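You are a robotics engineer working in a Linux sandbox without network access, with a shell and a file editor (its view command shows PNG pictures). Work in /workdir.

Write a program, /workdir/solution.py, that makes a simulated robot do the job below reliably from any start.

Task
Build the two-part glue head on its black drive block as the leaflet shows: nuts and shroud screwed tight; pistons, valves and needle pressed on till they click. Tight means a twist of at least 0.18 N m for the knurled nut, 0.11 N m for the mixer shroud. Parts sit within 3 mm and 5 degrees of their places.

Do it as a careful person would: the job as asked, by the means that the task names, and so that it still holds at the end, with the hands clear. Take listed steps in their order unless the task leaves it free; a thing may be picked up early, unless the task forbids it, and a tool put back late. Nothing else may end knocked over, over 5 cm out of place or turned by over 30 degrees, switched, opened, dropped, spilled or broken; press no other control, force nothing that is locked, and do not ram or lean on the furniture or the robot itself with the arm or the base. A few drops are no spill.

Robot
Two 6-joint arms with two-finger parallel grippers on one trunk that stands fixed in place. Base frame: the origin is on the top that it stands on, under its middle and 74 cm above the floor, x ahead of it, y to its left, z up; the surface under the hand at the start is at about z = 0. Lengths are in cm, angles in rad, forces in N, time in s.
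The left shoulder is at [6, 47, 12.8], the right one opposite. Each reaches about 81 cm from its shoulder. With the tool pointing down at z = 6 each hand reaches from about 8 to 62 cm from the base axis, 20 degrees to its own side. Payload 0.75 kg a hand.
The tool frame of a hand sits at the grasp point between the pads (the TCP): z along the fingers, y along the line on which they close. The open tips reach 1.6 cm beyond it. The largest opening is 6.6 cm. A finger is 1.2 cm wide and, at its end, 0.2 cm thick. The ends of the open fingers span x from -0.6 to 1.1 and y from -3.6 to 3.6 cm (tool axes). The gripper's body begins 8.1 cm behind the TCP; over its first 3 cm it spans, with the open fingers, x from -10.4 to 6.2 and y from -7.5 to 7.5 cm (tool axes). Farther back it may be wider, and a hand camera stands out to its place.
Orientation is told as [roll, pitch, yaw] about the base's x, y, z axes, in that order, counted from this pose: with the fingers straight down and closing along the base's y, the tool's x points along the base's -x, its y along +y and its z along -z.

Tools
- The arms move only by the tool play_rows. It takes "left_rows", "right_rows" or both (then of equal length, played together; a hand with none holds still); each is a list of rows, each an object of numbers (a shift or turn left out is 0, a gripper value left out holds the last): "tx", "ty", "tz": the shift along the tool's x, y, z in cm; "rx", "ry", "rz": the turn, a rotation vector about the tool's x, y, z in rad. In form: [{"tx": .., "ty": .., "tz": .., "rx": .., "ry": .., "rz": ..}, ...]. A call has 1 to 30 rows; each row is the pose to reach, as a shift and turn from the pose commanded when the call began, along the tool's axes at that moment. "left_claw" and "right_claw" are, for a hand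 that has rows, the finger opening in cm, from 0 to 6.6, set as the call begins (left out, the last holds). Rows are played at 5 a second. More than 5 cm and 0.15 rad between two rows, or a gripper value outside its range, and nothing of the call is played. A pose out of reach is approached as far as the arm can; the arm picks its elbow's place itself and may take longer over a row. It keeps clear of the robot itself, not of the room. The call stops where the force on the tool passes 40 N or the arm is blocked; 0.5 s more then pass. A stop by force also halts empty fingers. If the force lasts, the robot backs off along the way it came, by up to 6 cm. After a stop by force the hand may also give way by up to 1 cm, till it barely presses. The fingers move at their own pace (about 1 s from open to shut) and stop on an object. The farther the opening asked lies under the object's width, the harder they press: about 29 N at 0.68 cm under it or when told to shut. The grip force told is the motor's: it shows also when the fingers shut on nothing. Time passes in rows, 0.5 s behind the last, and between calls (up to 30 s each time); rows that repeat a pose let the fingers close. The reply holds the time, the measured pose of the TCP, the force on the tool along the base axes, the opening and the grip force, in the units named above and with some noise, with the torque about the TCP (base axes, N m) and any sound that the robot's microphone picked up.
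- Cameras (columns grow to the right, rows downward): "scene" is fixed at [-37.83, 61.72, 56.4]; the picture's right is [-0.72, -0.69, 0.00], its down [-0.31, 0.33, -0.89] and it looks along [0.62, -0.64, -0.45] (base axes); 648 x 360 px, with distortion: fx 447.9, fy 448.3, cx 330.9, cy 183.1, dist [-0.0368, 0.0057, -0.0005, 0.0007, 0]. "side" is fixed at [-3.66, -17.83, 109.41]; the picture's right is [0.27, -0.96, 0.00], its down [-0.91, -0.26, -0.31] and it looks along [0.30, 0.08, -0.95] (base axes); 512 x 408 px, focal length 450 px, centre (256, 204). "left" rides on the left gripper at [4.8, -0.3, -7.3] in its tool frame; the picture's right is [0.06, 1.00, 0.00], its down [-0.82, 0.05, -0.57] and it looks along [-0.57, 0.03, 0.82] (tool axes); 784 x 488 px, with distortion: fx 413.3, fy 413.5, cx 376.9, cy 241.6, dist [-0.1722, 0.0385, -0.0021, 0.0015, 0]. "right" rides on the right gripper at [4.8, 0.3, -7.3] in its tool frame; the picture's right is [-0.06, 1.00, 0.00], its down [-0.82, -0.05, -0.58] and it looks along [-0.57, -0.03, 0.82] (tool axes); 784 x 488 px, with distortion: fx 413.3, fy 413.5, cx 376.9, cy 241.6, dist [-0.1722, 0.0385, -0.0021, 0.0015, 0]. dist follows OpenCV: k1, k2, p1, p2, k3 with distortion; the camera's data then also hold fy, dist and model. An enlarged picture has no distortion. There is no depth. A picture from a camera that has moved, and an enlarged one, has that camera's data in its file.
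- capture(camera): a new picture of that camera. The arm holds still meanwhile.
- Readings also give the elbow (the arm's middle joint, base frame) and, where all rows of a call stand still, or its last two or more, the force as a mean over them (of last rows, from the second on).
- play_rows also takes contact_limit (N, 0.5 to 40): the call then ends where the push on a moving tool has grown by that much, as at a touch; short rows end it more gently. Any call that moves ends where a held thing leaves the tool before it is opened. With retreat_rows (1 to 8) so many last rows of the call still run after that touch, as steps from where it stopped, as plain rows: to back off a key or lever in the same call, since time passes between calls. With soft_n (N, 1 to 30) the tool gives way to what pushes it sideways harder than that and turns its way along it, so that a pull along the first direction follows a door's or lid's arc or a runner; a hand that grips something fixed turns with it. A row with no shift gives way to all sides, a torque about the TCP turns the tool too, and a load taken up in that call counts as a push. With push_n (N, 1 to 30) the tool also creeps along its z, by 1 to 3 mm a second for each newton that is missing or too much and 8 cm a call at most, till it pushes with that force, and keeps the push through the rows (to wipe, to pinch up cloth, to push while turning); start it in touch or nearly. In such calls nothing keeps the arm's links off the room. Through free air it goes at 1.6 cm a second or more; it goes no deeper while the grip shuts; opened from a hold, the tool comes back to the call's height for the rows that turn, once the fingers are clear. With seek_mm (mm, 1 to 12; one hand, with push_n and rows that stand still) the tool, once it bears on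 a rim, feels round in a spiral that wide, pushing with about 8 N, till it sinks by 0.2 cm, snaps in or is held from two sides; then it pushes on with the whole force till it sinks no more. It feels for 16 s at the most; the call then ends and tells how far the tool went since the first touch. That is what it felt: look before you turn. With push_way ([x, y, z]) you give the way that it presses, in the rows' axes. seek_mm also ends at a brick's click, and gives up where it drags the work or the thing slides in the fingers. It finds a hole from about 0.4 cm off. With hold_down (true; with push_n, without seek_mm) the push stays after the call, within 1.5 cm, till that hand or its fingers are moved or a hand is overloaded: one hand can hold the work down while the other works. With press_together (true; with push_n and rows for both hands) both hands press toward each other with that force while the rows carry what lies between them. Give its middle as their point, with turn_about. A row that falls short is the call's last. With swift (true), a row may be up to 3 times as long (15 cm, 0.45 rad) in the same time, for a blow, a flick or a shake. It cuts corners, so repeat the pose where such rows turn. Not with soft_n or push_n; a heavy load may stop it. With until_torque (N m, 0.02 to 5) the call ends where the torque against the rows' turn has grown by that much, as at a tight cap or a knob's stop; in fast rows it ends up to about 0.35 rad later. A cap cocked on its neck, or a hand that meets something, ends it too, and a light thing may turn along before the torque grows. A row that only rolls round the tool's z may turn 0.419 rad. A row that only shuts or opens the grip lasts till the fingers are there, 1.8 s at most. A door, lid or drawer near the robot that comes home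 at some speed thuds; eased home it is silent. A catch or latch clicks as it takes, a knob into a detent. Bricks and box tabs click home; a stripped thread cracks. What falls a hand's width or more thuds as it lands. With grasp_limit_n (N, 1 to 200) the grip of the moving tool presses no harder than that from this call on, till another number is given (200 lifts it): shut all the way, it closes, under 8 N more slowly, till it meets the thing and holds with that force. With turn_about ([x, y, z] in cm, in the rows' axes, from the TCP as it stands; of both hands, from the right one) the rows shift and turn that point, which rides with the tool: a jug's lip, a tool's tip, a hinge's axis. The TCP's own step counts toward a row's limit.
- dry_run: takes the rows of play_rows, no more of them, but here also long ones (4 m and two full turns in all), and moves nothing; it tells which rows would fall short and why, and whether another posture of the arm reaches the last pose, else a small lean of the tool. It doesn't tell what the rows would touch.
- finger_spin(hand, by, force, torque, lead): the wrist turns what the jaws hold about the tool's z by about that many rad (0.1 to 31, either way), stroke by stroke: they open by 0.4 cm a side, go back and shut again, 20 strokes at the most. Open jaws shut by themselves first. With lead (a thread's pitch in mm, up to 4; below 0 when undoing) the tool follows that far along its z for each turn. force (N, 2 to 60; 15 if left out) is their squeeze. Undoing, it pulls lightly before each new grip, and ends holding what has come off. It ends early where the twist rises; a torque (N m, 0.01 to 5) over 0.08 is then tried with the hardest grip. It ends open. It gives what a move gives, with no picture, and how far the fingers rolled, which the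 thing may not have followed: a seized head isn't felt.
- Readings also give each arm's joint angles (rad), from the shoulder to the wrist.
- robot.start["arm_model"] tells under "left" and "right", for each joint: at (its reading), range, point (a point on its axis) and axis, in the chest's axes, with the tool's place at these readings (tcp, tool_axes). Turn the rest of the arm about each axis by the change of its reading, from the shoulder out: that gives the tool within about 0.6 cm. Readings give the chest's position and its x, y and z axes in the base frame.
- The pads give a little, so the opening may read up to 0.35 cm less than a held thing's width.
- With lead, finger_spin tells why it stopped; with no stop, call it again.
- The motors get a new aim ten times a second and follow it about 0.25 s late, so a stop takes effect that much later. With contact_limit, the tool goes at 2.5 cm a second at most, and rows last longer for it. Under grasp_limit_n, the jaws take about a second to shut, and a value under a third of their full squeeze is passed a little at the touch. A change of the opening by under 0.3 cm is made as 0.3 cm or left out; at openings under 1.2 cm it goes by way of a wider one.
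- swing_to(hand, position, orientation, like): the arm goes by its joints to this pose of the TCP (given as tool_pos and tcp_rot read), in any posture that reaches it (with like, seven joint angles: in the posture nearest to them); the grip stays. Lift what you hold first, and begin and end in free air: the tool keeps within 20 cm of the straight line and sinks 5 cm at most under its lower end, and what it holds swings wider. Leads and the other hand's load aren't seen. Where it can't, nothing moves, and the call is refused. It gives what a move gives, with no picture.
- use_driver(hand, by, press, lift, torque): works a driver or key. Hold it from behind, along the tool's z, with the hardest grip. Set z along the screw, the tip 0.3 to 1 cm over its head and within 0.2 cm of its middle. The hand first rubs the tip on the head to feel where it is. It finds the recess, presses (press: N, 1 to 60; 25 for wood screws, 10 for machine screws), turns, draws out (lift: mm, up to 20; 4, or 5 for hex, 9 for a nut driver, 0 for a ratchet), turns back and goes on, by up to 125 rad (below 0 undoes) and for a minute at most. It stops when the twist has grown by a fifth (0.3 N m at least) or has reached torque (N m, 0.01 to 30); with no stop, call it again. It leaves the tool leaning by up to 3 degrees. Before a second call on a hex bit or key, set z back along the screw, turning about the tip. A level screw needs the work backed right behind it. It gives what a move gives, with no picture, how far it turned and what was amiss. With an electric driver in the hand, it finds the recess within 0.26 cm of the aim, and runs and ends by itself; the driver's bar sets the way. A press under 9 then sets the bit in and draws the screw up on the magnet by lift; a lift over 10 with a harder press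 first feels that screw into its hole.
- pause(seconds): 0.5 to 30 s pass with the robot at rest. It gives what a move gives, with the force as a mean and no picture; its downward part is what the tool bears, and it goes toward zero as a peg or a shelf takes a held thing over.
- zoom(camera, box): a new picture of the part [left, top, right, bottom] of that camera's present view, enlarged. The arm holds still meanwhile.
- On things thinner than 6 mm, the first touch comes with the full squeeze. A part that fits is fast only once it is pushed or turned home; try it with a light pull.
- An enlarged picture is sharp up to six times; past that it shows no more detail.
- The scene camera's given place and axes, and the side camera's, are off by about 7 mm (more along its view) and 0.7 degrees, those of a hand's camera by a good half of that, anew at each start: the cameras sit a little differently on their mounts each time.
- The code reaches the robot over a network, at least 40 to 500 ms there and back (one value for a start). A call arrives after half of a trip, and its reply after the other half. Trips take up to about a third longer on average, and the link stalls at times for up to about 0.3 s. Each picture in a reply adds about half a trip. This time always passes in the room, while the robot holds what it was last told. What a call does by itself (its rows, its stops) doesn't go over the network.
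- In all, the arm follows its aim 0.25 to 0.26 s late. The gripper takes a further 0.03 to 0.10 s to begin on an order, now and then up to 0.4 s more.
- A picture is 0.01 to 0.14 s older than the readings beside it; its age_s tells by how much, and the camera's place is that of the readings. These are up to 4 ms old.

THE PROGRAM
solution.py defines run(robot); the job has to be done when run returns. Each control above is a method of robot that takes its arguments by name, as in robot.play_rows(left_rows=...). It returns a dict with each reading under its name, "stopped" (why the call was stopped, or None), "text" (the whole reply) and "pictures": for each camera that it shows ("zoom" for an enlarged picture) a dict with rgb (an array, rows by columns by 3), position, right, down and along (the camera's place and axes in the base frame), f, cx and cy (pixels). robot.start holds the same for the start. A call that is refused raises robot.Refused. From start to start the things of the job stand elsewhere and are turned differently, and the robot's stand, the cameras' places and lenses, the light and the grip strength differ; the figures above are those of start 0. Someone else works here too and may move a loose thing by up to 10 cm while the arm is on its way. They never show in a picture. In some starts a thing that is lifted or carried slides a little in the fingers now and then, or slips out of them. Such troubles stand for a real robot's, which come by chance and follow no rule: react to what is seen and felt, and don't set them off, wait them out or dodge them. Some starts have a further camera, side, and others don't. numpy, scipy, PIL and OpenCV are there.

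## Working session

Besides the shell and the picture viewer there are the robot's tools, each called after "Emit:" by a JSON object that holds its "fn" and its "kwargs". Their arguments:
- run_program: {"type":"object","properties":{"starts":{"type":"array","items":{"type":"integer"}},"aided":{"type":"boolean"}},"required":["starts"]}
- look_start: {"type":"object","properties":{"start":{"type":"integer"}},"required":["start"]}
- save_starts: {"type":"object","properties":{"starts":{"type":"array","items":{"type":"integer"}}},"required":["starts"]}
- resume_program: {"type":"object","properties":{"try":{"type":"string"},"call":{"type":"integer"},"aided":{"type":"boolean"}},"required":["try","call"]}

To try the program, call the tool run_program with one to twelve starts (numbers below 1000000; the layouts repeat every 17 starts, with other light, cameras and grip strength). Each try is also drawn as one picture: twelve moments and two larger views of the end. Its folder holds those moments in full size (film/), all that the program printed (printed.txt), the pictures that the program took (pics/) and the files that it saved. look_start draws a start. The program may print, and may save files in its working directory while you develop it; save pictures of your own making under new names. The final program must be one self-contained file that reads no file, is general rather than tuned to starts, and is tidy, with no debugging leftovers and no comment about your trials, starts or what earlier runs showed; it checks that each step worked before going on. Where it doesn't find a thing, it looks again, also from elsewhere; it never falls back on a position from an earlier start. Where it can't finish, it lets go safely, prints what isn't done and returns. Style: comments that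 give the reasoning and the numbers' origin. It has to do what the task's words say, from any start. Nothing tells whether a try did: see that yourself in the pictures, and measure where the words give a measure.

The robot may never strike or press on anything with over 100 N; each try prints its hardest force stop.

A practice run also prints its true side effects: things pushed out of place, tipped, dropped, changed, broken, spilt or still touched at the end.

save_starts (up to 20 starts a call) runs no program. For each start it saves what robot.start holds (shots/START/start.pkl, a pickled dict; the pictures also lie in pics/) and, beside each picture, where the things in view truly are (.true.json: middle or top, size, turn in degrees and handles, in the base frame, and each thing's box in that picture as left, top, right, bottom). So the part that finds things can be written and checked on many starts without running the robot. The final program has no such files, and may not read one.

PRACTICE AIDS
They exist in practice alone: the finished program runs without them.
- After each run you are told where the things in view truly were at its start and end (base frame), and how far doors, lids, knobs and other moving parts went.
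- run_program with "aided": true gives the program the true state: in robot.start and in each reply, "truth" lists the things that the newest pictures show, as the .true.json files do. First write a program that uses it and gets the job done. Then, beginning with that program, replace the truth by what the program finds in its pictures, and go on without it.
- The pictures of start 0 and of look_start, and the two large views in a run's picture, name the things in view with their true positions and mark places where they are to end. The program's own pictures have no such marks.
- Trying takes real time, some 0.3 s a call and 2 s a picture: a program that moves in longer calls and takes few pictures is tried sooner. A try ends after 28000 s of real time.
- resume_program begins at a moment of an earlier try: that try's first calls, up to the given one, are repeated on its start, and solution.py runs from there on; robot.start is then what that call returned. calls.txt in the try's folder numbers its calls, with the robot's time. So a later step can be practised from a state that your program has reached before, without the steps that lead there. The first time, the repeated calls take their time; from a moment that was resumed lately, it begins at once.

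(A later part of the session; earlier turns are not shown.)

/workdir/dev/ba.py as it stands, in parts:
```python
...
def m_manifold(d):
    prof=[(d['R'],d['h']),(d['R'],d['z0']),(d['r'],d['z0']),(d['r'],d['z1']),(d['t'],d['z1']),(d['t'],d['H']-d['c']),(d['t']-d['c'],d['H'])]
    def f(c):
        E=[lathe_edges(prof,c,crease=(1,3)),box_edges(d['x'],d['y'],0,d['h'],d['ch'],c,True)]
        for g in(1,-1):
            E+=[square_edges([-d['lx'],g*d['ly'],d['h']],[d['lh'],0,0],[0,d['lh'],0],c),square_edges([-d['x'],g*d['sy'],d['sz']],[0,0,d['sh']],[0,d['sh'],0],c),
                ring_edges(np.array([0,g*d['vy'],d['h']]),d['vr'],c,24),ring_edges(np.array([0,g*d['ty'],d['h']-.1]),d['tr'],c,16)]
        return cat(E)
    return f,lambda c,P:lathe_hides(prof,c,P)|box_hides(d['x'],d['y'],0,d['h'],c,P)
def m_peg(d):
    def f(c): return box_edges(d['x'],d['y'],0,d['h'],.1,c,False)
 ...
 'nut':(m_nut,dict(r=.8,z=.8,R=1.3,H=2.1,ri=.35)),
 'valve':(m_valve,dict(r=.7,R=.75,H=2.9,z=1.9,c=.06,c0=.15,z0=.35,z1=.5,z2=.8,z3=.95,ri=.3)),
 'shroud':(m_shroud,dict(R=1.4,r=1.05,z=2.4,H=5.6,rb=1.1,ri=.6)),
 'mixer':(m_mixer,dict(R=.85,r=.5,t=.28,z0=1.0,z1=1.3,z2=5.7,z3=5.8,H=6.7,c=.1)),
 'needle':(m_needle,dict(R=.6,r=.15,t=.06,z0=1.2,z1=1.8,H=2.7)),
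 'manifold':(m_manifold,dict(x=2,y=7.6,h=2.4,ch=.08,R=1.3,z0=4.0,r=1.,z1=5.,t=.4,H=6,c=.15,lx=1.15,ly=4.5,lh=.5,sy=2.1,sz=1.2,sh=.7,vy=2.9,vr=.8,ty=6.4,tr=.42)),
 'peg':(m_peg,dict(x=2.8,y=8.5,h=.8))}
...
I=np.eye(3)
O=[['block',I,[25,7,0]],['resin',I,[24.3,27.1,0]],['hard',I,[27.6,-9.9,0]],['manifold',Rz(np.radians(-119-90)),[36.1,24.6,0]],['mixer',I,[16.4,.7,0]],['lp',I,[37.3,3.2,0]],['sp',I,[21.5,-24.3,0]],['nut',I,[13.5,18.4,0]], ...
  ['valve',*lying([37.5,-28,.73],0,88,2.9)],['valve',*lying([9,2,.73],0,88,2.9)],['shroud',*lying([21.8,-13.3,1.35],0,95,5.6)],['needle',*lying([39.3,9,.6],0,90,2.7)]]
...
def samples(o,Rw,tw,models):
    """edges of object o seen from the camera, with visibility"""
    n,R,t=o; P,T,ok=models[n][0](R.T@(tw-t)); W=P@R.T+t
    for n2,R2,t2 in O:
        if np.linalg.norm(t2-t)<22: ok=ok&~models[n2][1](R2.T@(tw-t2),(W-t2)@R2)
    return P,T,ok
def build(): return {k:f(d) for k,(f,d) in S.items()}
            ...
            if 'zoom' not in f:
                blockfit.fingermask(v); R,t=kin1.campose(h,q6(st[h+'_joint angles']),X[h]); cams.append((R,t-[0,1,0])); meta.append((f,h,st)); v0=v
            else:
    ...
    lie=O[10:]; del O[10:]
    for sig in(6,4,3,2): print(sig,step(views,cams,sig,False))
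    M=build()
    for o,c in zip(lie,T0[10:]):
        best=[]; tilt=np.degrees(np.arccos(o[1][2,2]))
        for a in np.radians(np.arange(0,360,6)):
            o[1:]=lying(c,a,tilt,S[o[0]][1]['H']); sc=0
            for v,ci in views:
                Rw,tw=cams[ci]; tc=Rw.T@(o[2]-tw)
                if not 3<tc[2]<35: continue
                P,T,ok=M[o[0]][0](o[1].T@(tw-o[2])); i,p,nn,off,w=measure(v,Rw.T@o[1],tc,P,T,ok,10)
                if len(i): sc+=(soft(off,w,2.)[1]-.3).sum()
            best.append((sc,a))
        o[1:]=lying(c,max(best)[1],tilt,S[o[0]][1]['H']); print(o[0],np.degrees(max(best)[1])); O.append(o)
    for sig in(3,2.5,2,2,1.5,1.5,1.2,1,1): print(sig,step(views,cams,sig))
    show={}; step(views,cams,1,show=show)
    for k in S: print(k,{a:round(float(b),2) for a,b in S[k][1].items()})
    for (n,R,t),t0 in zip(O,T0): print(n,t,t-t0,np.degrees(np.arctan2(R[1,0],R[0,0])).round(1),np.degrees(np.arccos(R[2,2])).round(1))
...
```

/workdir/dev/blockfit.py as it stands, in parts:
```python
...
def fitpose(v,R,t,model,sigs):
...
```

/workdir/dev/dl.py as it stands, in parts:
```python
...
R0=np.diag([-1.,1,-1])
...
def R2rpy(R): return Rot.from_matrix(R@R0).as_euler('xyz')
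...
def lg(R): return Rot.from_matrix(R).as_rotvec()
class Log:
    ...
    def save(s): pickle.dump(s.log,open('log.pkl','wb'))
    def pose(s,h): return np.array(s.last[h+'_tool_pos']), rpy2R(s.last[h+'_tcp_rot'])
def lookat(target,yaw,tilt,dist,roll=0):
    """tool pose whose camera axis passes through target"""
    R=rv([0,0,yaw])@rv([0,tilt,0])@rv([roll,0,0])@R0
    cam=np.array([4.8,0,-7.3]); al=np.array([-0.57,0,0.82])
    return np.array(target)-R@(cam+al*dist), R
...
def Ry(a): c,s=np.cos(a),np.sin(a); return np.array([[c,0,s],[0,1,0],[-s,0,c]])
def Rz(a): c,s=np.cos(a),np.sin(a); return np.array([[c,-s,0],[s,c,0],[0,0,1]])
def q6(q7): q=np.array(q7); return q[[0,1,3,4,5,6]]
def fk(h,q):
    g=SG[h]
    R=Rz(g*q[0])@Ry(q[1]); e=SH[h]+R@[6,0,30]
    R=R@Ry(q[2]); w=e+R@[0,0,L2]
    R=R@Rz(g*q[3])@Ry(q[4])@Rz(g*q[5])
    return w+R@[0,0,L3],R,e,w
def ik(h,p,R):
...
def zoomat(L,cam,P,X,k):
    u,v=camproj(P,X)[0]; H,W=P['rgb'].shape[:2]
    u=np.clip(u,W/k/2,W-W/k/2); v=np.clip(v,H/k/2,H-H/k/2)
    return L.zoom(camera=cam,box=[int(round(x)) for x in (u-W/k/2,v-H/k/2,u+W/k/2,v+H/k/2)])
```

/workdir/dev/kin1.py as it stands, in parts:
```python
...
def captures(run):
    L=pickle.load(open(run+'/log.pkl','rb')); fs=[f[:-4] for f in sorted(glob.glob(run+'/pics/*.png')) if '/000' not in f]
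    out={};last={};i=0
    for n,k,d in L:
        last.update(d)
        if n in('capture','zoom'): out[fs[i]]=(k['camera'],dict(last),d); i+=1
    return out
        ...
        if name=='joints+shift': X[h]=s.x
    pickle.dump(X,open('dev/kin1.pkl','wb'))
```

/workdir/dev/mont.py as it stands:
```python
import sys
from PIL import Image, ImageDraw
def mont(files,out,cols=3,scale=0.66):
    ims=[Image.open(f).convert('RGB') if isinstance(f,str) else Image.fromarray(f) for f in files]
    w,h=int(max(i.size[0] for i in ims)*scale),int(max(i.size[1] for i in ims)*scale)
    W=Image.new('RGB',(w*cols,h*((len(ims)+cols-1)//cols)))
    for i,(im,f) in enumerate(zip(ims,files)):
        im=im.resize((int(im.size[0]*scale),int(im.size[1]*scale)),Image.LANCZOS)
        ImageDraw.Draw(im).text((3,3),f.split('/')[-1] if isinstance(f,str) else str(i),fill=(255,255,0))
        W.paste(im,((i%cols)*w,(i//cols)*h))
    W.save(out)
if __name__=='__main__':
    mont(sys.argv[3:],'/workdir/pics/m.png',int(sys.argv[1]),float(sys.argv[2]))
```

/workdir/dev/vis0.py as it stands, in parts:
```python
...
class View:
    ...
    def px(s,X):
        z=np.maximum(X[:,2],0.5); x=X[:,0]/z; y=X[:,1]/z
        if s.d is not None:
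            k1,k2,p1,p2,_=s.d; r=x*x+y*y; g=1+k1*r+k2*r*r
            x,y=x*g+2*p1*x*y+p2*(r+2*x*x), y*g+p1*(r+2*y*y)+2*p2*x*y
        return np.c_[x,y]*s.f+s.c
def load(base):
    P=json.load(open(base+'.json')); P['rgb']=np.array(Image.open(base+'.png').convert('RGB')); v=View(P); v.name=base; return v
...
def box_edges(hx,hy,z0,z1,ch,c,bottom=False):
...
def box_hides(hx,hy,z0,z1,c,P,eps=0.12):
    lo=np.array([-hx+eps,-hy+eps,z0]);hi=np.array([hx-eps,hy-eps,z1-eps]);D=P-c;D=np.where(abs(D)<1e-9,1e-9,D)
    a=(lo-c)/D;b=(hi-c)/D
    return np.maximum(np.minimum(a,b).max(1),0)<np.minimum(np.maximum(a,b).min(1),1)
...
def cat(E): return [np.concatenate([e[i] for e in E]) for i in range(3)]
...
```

View /workdir/pics/m.png

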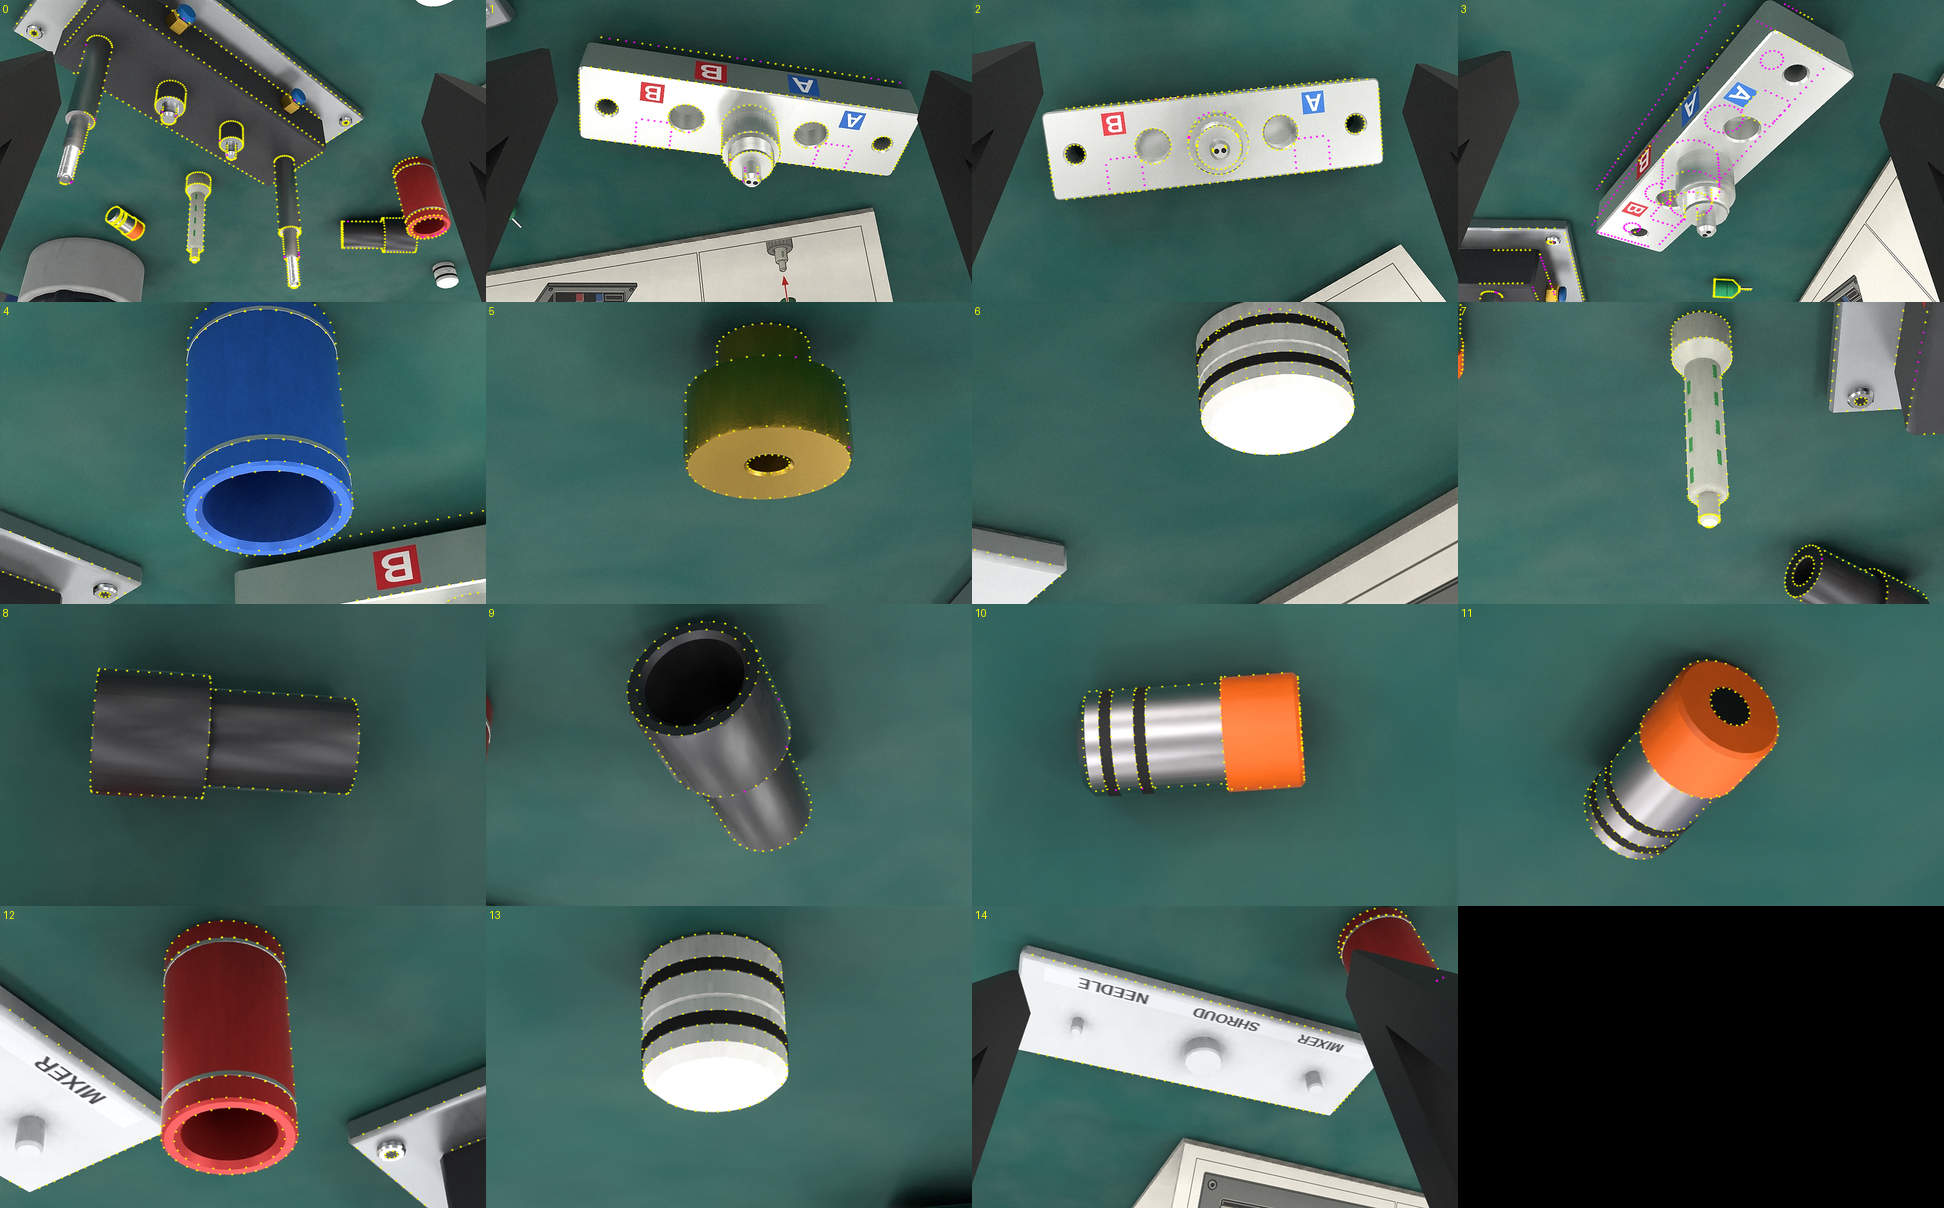

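```bash
cd /workdir; python3 - <<'EOF'
import re
s=open('dev/ba.py').read()
s=s.replace("Rz(np.radians(-119-90))","Rz(np.radians(-119+90))").replace("box_edges(d['x'],d['y'],0,d['h'],d['ch'],c,True)","box_edges(d['x'],d['y'],d['b'],d['h'],d['ch'],c,True)").replace("box_hides(d['x'],d['y'],0,d['h'],c,P)\ndef m_peg","box_hides(d['x'],d['y'],d['b'],d['h'],c,P)\ndef m_peg")
s=s.replace("x=2,y=7.6,h=2.4,ch=.08,R=1.3,z0=4.0,r=1.,z1=5.,t=.4,H=6,c=.15,lx=1.15,ly=4.5,lh=.5,sy=2.1,sz=1.2,sh=.7","b=.5,x=2,y=7.6,h=2.5,ch=.08,R=1.27,z0=4.3,r=.9,z1=5.1,t=.37,H=6,c=.15,lx=1.15,ly=4.5,lh=.5,sy=2.1,sz=1.5,sh=.7")
s=s.replace("['block',I,[25,7,0]]","['block',I,[24.5,7,0]]").replace("t-[0,1,0]","t-[.5,1,0]").replace("c0=.15,z0=.35,z1=.5,z2=.8,z3=.95","c0=.15,z0=.28,z1=.44,z2=.74,z3=.9").replace("t=.06,z0=1.2","t=.05,z0=1.3")
s=s.replace("    for sig in(6,4,3,2):","""    M=build()
    for v,ci in views:
        if 'zoom' in v.name or '007_start' not in v.name: continue
        def model(c):
            E=[]
            for o in O:
                if np.linalg.norm(o[2]-c)<40:
                    P,T,ok=samples(o,None,c,M); E.append((P@o[1].T+o[2],T@o[1].T,ok))
            return cat(E)
        Rw,tw=cams[ci]; P,T,ok=model(tw); best=[]
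        for dx in np.arange(-1.5,1.6,.5):
          for dy in np.arange(-1.5,1.6,.5):
            r=blockfit.fitpose(v,Rw.T,-Rw.T@(tw+Rw@[dx,dy,0]),lambda c:(P,T,ok),(5,3,2,1)); best.append((r[4].sum(),r[0].T,-r[0].T@r[1]))
        b=max(best,key=lambda x:x[0]); cams[ci]=b[1:]; print(v.name,b[2]-tw,np.degrees(lg(b[1]@Rw.T)))
    for sig in(4,3,2):""")
open('dev/ba.py','w').write(s)
EOF
time python3 dev/ba.py
```

```text
runs/007_start1/pics/006_left [-0.041 -0.066 -0.052] [ 0.215 -0.027 -0.116]
runs/007_start1/pics/011_left [-0.098  0.032 -0.086] [ 0.296 -0.296 -0.275]
runs/007_start1/pics/014_left [-0.176  0.01   0.01 ] [ 0.272 -0.024 -0.085]
runs/007_start1/pics/017_left [-0.062 -0.007  0.124] [ 0.491  0.164 -0.622]
runs/007_start1/pics/021_left [-0.154  0.018  0.003] [ 0.215 -0.26  -0.301]
runs/007_start1/pics/024_left [-0.223 -0.137  0.018] [-0.226  0.003 -0.253]
runs/007_start1/pics/027_left [-0.111  0.09  -0.183] [-0.257 -0.326 -0.044]
runs/007_start1/pics/031_left [ 0.505  0.411 -0.579] [ 0.337  1.641 -3.881]
runs/007_start1/pics/034_left [-0.218 -0.01   0.003] [-0.307 -0.157 -0.119]
runs/007_start1/pics/039_right [-0.141  0.05  -0.155] [-0.336 -0.622 -0.06 ]
runs/007_start1/pics/042_right [0.078 0.142 0.074] [ 0.008 -0.223 -0.063]
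runs/007_start1/pics/047_right [-7.881  2.696  1.401] [ -6.878 -19.247  -2.743]
runs/007_start1/pics/050_right [ 0.44  -0.047  0.087] [ 0.384 -0.115  0.   ]
runs/007_start1/pics/053_right [ 0.236  0.11  -0.048] [ 0.343 -0.179  0.115]
runs/007_start1/pics/057_right [ 0.542 -0.161  0.014] [0.383 0.329 0.201]
runs/007_start1/pics/060_right [ 0.29   0.153 -0.313] [ 0.16  -0.754  0.161]
4 0.9158369461374245
3 0.9046546548822308
2 0.8835845933504028
valve 126.0
valve 258.0
shroud 138.0
needle 0.0
3 0.9054552893853819
2.5 0.898712405867279
2 0.8882114053900867
2 0.8888985214286887
1.5 0.8731114146606611
1.5 0.8731714459563601
1.2 0.857419076157111
1 0.8411237119020589
1 0.8411639744905457
block {'px': 4.26, 'py': 9.47, 'pz': 0.93, 'pc': 0.29, 'kx': 2.49, 'ky': 7.6, 'kz': 3.36, 'kc': 0.18, 'ty': 6.41, 'tr': 0.59, 'hz': 8.38, 't2': 0.39, 't2z': 9.91, 't3': 0.28, 'tz': 11.59, 'ay': 2.1, 'by': 2.1, 'ar': 0.74, 'br': 0.64, 'qz': 4.57, 'a2': 0.34, 'b2': 0.24, 'rz': 5.56, 'sx': 3.4, 'sy': 8.6, 'sr': 0.35, 'sz': 1.04, 'ly': 1.96, 'lz': 2.01, 'lh': 0.63}
resin {'R': 1.8, 'H': 4.98, 'c': 0.06, 'z0': 0.7, 'z1': 0.69, 'z2': 4.38, 'z3': 4.38, 'ri': 1.54}
hard {'R': 1.39, 'H': 5.01, 'c': 0.07, 'z0': 0.74, 'z1': 0.74, 'z2': 4.41, 'z3': 4.41, 'ri': 1.13}
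lp {'R': 1.36, 'H': 1.81, 'c': 0.23, 'c0': 0.4, 'z0': 0.36, 'z1': 0.36, 'z2': 1.15, 'z3': 1.15}
sp {'R': 0.96, 'H': 1.8, 'c': 0.17, 'c0': 0.05, 'z0': 0.39, 'z1': 0.59, 'z2': 1.19, 'z3': 1.4}
nut {'r': 0.74, 'z': 0.88, 'R': 1.25, 'H': 2.06, 'ri': 0.32}
valve {'r': 0.68, 'R': 0.75, 'H': 2.84, 'z': 1.83, 'c': 0.05, 'c0': 0.07, 'z0': 0.42, 'z1': 0.42, 'z2': 0.68, 'z3': 0.68, 'ri': 0.29}
shroud {'R': 1.34, 'r': 1.06, 'z': 2.4, 'H': 5.59, 'rb': 1.14, 'ri': 0.61}
mixer {'R': 0.86, 'r': 0.52, 't': 0.27, 'z0': 1.02, 'z1': 1.66, 'z2': 5.81, 'z3': 5.8, 'H': 6.72, 'c': 0.13}
needle {'R': 0.6, 'r': 0.2, 't': -0.0, 'z0': 1.29, 'z1': 1.74, 'H': 2.67}
manifold {'b': 0.53, 'x': 1.99, 'y': 7.56, 'h': 2.47, 'ch': 0.08, 'R': 1.28, 'z0': 4.23, 'r': 0.89, 'z1': 5.06, 't': 0.4, 'H': 5.98, 'c': 0.15, 'lx': 1.19, 'ly': 4.49, 'lh': 0.5, 'sy': 2.09, 'sz': 1.46, 'sh': 0.7, 'vy': 2.89, 'vr': 0.81, 'ty': 6.38, 'tr': 0.43}
peg {'x': 2.8, 'y': 8.52, 'h': 0.74}
block [24.509  6.998  0.   ] [ 0.009 -0.002  0.   ] 0.0 0.0
resin [24.289 27.093 -0.   ] [-0.011 -0.007 -0.   ] -0.1 0.0
hard [27.602 -9.909 -0.   ] [ 0.002 -0.009 -0.   ] 0.0 0.0
manifold [36.108 24.612 -0.   ] [ 0.008  0.012 -0.   ] -28.5 0.0
mixer [16.364  0.704  0.   ] [-0.036  0.004  0.   ] -0.0 0.0
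lp [37.295  3.193  0.   ] [-0.005 -0.007  0.   ] -0.0 0.0
sp [ 21.499 -24.279   0.   ] [-0.001  0.021  0.   ] -0.0 0.0
nut [13.52  18.403  0.   ] [0.02  0.003 0.   ] -0.0 0.0
nut [ 13.303 -29.012  -0.   ] [ 0.003 -0.012 -0.   ] 0.0 0.0
peg [ 35.007 -14.501  -0.   ] [ 0.007 -0.001 -0.   ] -0.0 0.0
valve [ 38.317 -29.157   0.713] [ 0.817 -1.157 -0.017] 127.7 89.3
valve [9.348 3.379 0.666] [ 0.348  1.379 -0.064] -102.2 87.9
shroud [ 23.91  -15.111   1.612] [ 2.11  -1.811  0.262] -42.2 95.4
needle [37.971  8.975  0.52 ] [-1.329 -0.025 -0.08 ] 1.2 86.2
real	1m33.955s
user	1m34.999s
sys	0m0.465s
```

```bash
cd /workdir; cat > solution.py <<'EOF'
import sys; sys.path.insert(0,'/workdir/dev')
from dl import *
def run(robot):
    L=Log(robot)
    try:
        S=robot.start['pictures']; c=np.array(S['scene']['position'])
        L.swing_to(hand='left',position=[30,45,30],orientation=[0,0,0])
        p=np.array([22,-12,22.]); d=p-c; d/=np.linalg.norm(d); z=np.array([0,0,-1.]); z=z-d*(d@z); z/=np.linalg.norm(z)
        h='right'
        for k,x in enumerate((-d,np.cross(z,d),d)):
            R=np.c_[x,np.cross(z,x),z]; s=ik(h,p,R); print(s)
            L.swing_to(hand=h,position=list(map(float,p+[0,0,.7])),orientation=list(map(float,R2rpy(R))),like=[float(x) for x in np.insert(s[0],2,0)])
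            for o in ((6.6,1.5) if k==0 else (6.6,)):
                L.play_rows(right_rows=[{}]*6,right_claw=o); 
                zoomat(L,'scene',S['scene'],p-z*9,2.4)
                zoomat(L,'scene',S['scene'],p-z*3,6)
        for h,g in (('right',-1),('left',1)):
            p,R=lookat([12,22*g,0],-1.2*g,.5,22); s=ik(h,p,R)
            L.swing_to(hand=h,position=list(map(float,p+[0,0,.7])),orientation=list(map(float,R2rpy(R))),like=[float(x) for x in np.insert(s[0],2,0)])
            for o in (6.6,5,3.6,2.6,1.4,0):
                r=L.play_rows(**{h+'_rows':[{}]*6,h+'_claw':o}); print(o,r[h+'_opening'],r[h+'_grip_force']); L.capture(camera=h)
    finally: L.save()
EOF
```

```text
(no output)
```

Emit:
{"fn": "run_program", "kwargs": {"starts": [1], "aided": true}}

```text
start 1: the program ran to its end; ended at 51 s after 42 calls; force stops 0; side effects: none; picture: runs/008_start1/film.png
truly, at the start (base frame, cm): resin barrel middle [24.3, 27.1, 2.5], turned 97.0 degrees; hardener barrel middle [27.6, -9.9, 2.5], turned -47.0 degrees; manifold middle [36.1, 24.6, 3.0], turned -119.0 degrees; mixer tube middle [16.4, 0.7, 3.4], turned 49.0 degrees; large piston middle [37.3, 3.2, 0.9], turned 49.0 degrees; small piston middle [21.5, -24.3, 0.9], turned -148.0 degrees; knurled nut middle [13.5, 18.4, 1.1], turned 78.0 degrees; check valve middle [37.5, -28.0, 0.7], turned -54.0 degrees; knurled nut middle [13.3, -29.0, 1.1], turned -14.0 degrees; check valve middle [9.0, 2.0, 0.7], turned 77.0 degrees; mixer shroud middle [21.8, -13.3, 1.4], turned 55.0 degrees; dosing needle middle [39.3, 9.0, 0.6], turned -179.0 degrees; push fitting middle [57.1, -45.4, 1.8], turned -92.0 degrees; push fitting middle [57.1, -40.3, 1.8], turned -89.0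 degrees; leaflet middle [54.3, 7.5, 13.3], turned -94.0 degrees; push fitting middle [57.1, -35.3, 1.8], turned -94.0 degrees
truly, at the end (base frame, cm): resin barrel middle [24.3, 27.1, 2.5], turned 97.0 degrees; hardener barrel middle [27.6, -9.9, 2.5], turned -47.0 degrees; manifold middle [36.1, 24.6, 3.0], turned -119.0 degrees; mixer tube middle [16.4, 0.7, 3.4], turned 49.0 degrees; large piston middle [37.3, 3.2, 0.9], turned 49.0 degrees; small piston middle [21.5, -24.3, 0.9], turned -148.0 degrees; knurled nut middle [13.5, 18.4, 1.1], turned 78.0 degrees; check valve middle [37.5, -28.0, 0.7], turned -54.0 degrees; knurled nut middle [13.3, -29.0, 1.1], turned -14.0 degrees; check valve middle [9.0, 2.0, 0.7], turned 77.0 degrees; mixer shroud middle [21.8, -13.3, 1.4], turned 55.0 degrees; peg board middle [35.0, -14.5, 0.9], turned -90.0 degrees
[array([1.06126704, 0.33038515, 1.19993766, 0.1694335 , 1.96997026,
       0.45372911])]
[array([ 1.06126704,  0.33038515,  1.19993766,  0.1694335 ,  1.96997026,
       -1.11706722])]
[array([ 1.06126704,  0.33038515,  1.19993766,  0.1694335 ,  1.96997026,
       -2.68786355])]
6.6 6.6 0.0
5 5.0 0.0
3.6 3.6 0.1
2.6 2.6 0.0
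1.4 1.4 0.0
0 0.0 25.5
6.6 6.6 0.1
5 5.0 0.1
3.6 3.6 0.1
2.6 2.6 0.0
1.4 1.4 0.0
0 0.0 25.8
```

```bash
cd /workdir; cat > dev/grip1.py <<'EOF'
import sys,glob,pickle; sys.path.insert(0,'/workdir/dev')
from vis0 import *
from dl import *
import kin1
from mont import mont
X=pickle.load(open('dev/kin1.pkl','rb'))['right']; ims=[]
for f,(h,st,d) in kin1.captures('runs/008_start1').items():
    if h!='scene': continue
    v=load(f); p,R,e,w=fk('right',q6(st['right_joint angles'])+X[:6]); p=p+X[6:9]-[.5,1,0]
    Rc=v.R.T@R; ax=0 if abs(Rc[2,0])<.5 else 1; big=v.f[0]<2000; k=(22 if big else 50); W,H=(560,640) if big else (560,640); z0=-24 if big else -10
    uu,zz=np.meshgrid((np.arange(W)-W/2)/k,z0+np.arange(H)/k); P=np.zeros((uu.size,3)); P[:,ax]=uu.ravel(); P[:,2]=zz.ravel()
    m=v.px((P@R.T+p-v.t)@v.R).reshape(H,W,2).astype(np.float32); im=cv2.remap(v.rgb,m,None,cv2.INTER_CUBIC); im=(255*(im/255.)**.6).astype(np.uint8)
    st_=2 if big else 1
    for u in range(-12,13,st_):
        x=int(W/2+u*k); im[::6,max(0,min(W-1,x))]=(255,255,0); cv2.putText(im,str(u),(x,12),0,.35,(255,0,0))
    for z in range(z0,4,st_):
        y=int((z-z0)*k); im[max(0,min(H-1,y)),::6]=(255,255,0); cv2.putText(im,str(z),(0,y),0,.35,(255,0,0))
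    cv2.putText(im,'xy'[ax],(W-20,30),0,.7,(255,0,0)); ims.append(im)
mont([ims[i] for i in (0,4,6,1,3,5)],'pics/m.png',3,1)
EOF
python3 dev/grip1.py
```

```text
(no output)
```

View /workdir/pics/m.png

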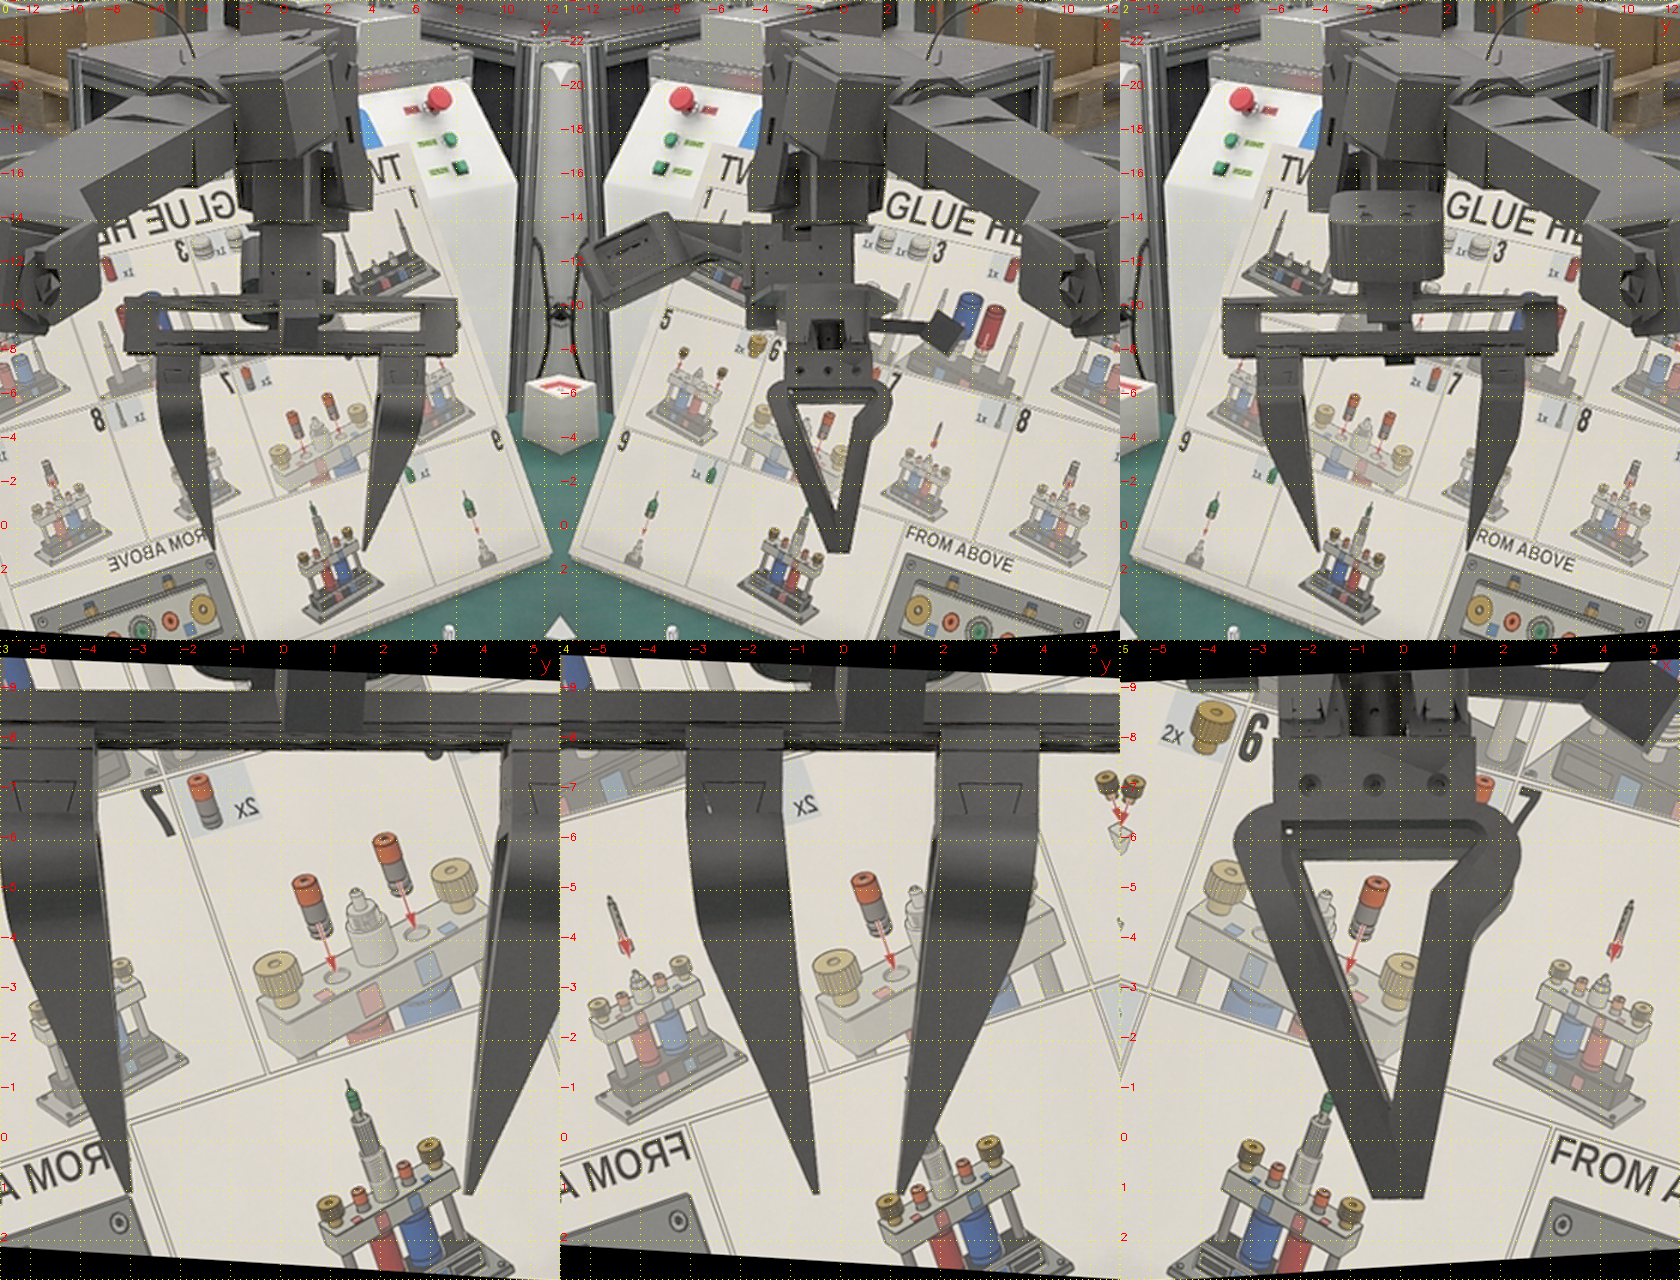

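```bash
cd /workdir; python3 - <<'EOF'
import sys,glob; sys.path.insert(0,'dev')
from mont import mont
import numpy as np
from PIL import Image
import cv2
fs=sorted(glob.glob('runs/008_start1/pics/*_right.png'))[1:]
print(fs)
ims=[]
for f in [fs[i] for i in (0,2,4,5)]:
    im=(255*(np.array(Image.open(f).convert('RGB'))/255.)**.55).astype(np.uint8)
    for x in range(0,784,50): im[::5,x]=(255,255,0); cv2.putText(im,str(x),(x,22),0,.35,(255,0,0))
    for y in range(0,488,50): im[y,::5]=(255,255,0); cv2.putText(im,str(y),(0,y),0,.35,(255,0,0))
    ims.append(im)
mont(ims,'pics/m.png',2,1)
EOF
```

```text
['runs/008_start1/pics/023_right.png', 'runs/008_start1/pics/025_right.png', 'runs/008_start1/pics/028_right.png', 'runs/008_start1/pics/030_right.png', 'runs/008_start1/pics/032_right.png', 'runs/008_start1/pics/035_right.png']
```

View /workdir/pics/m.png

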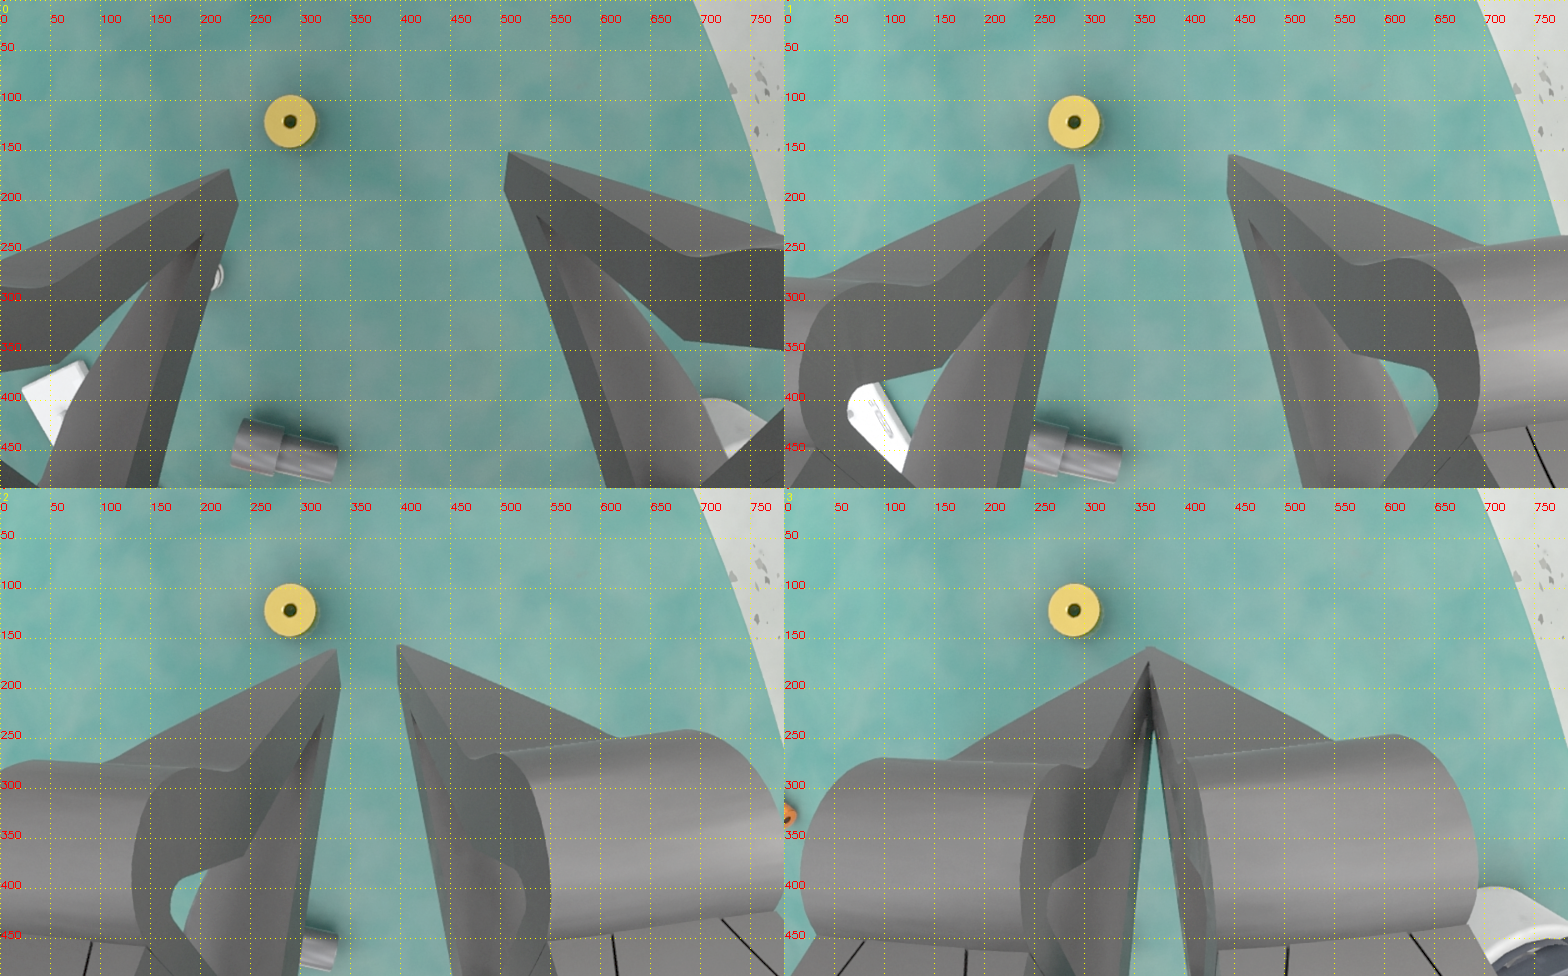

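```bash
cd /workdir
cat >> dev/dl.py <<'EOF'
class A:
    def __init__(s,L,h): s.L=L; s.h=h; s.cmd=None; s.rec=[]
    def qm(s):
        p,R=s.L.pose(s.h); q0=q6(s.L.last[s.h+'_joint angles']); c=ik(s.h,p,R)
        return min(c,key=lambda q:abs(q-q0).sum()) if c else q0
    def swing(s,q):
        p,R,_,_=fk(s.h,q); s.L.swing_to(hand=s.h,position=list(map(float,p)),orientation=list(map(float,R2rpy(R))),like=[float(x) for x in np.insert(q,2,0)]); s.cmd=(p,R); s.qc=np.array(q)
    def path(s,qs,claw=None,**kw):
        p0,R0_=s.cmd; rows=[]
        for q in qs:
            p,R,_,_=fk(s.h,q); rows.append(dict(zip(('tx','ty','tz','rx','ry','rz'),map(float,np.r_[R0_.T@(p-p0),lg(R0_.T@R)]))))
        a={s.h+'_rows':rows}
        if claw is not None: a[s.h+'_claw']=claw
        r=s.L.play_rows(**a,**kw); s.cmd=(p,R); s.qc=np.array(q); return r
    def to(s,q,n=None,**kw):
        if n is None:
            p,R,_,_=fk(s.h,q); n=int(max(1,np.ceil(np.linalg.norm(p-s.cmd[0])/3),np.ceil(abs(q-s.qc).sum()/.13)))
        return s.path([s.qc+(q-s.qc)*(i+1)/n for i in range(n)],**kw)
EOF
cat > solution.py <<'EOF'
import sys; sys.path.insert(0,'/workdir/dev')
from dl import *
np.set_printoptions(precision=1,suppress=True,linewidth=160)
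def run(robot):
    L=Log(robot); rec=[]; rng=np.random.default_rng(1)
    try:
        L.swing_to(hand='left',position=[30,45,30],orientation=[0,0,0])
        a=A(L,'right'); q0=ik('right',[22,-5,20],Rz(1.2)@R0)[0]; a.swing(q0)
        def note(tag):
            q=a.qm(); rec.append((tag,a.qc.copy(),q,L.last['clock'],L.last['right_contact_force'],L.last['right_torque'])); 
            if tag!='rand': print(tag,L.last['clock'],(a.qc-q0)*1e3,(q-q0)*1e3)
        note('start')
        for t in (1,3): L.pause(seconds=t); note('pause')
        for s in (4,8,12,16,20,24,20,16,12,8,4,0,-4,-8,-12,-16,-20,-22,-23,-24):
            a.to(q0+s*1e-3); note('step')
        for t in (1,5): L.pause(seconds=t); note('pause')
        for i in range(30):
            while True:
                p=rng.uniform([15,-40,18],[33,5,26]); s=ik('right',p,Rz(rng.uniform(-2,3))@Ry(rng.uniform(-.7,.7))@R0)
                if s and s[0][4]>.4 and abs(s[0][3])<1.3 and abs(s[0]-a.qc).sum()<3 and fk('right',s[0])[3][0]>12 and s[0][2]>.45: break
            a.to(s[0]); note('rand')
            a.to(s[0]+rng.choice([-1,1],6)*.03); note('rand')
    finally: L.save(); pickle.dump(rec,open('rec.pkl','wb'))
EOF
```

```text
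(no output)
```

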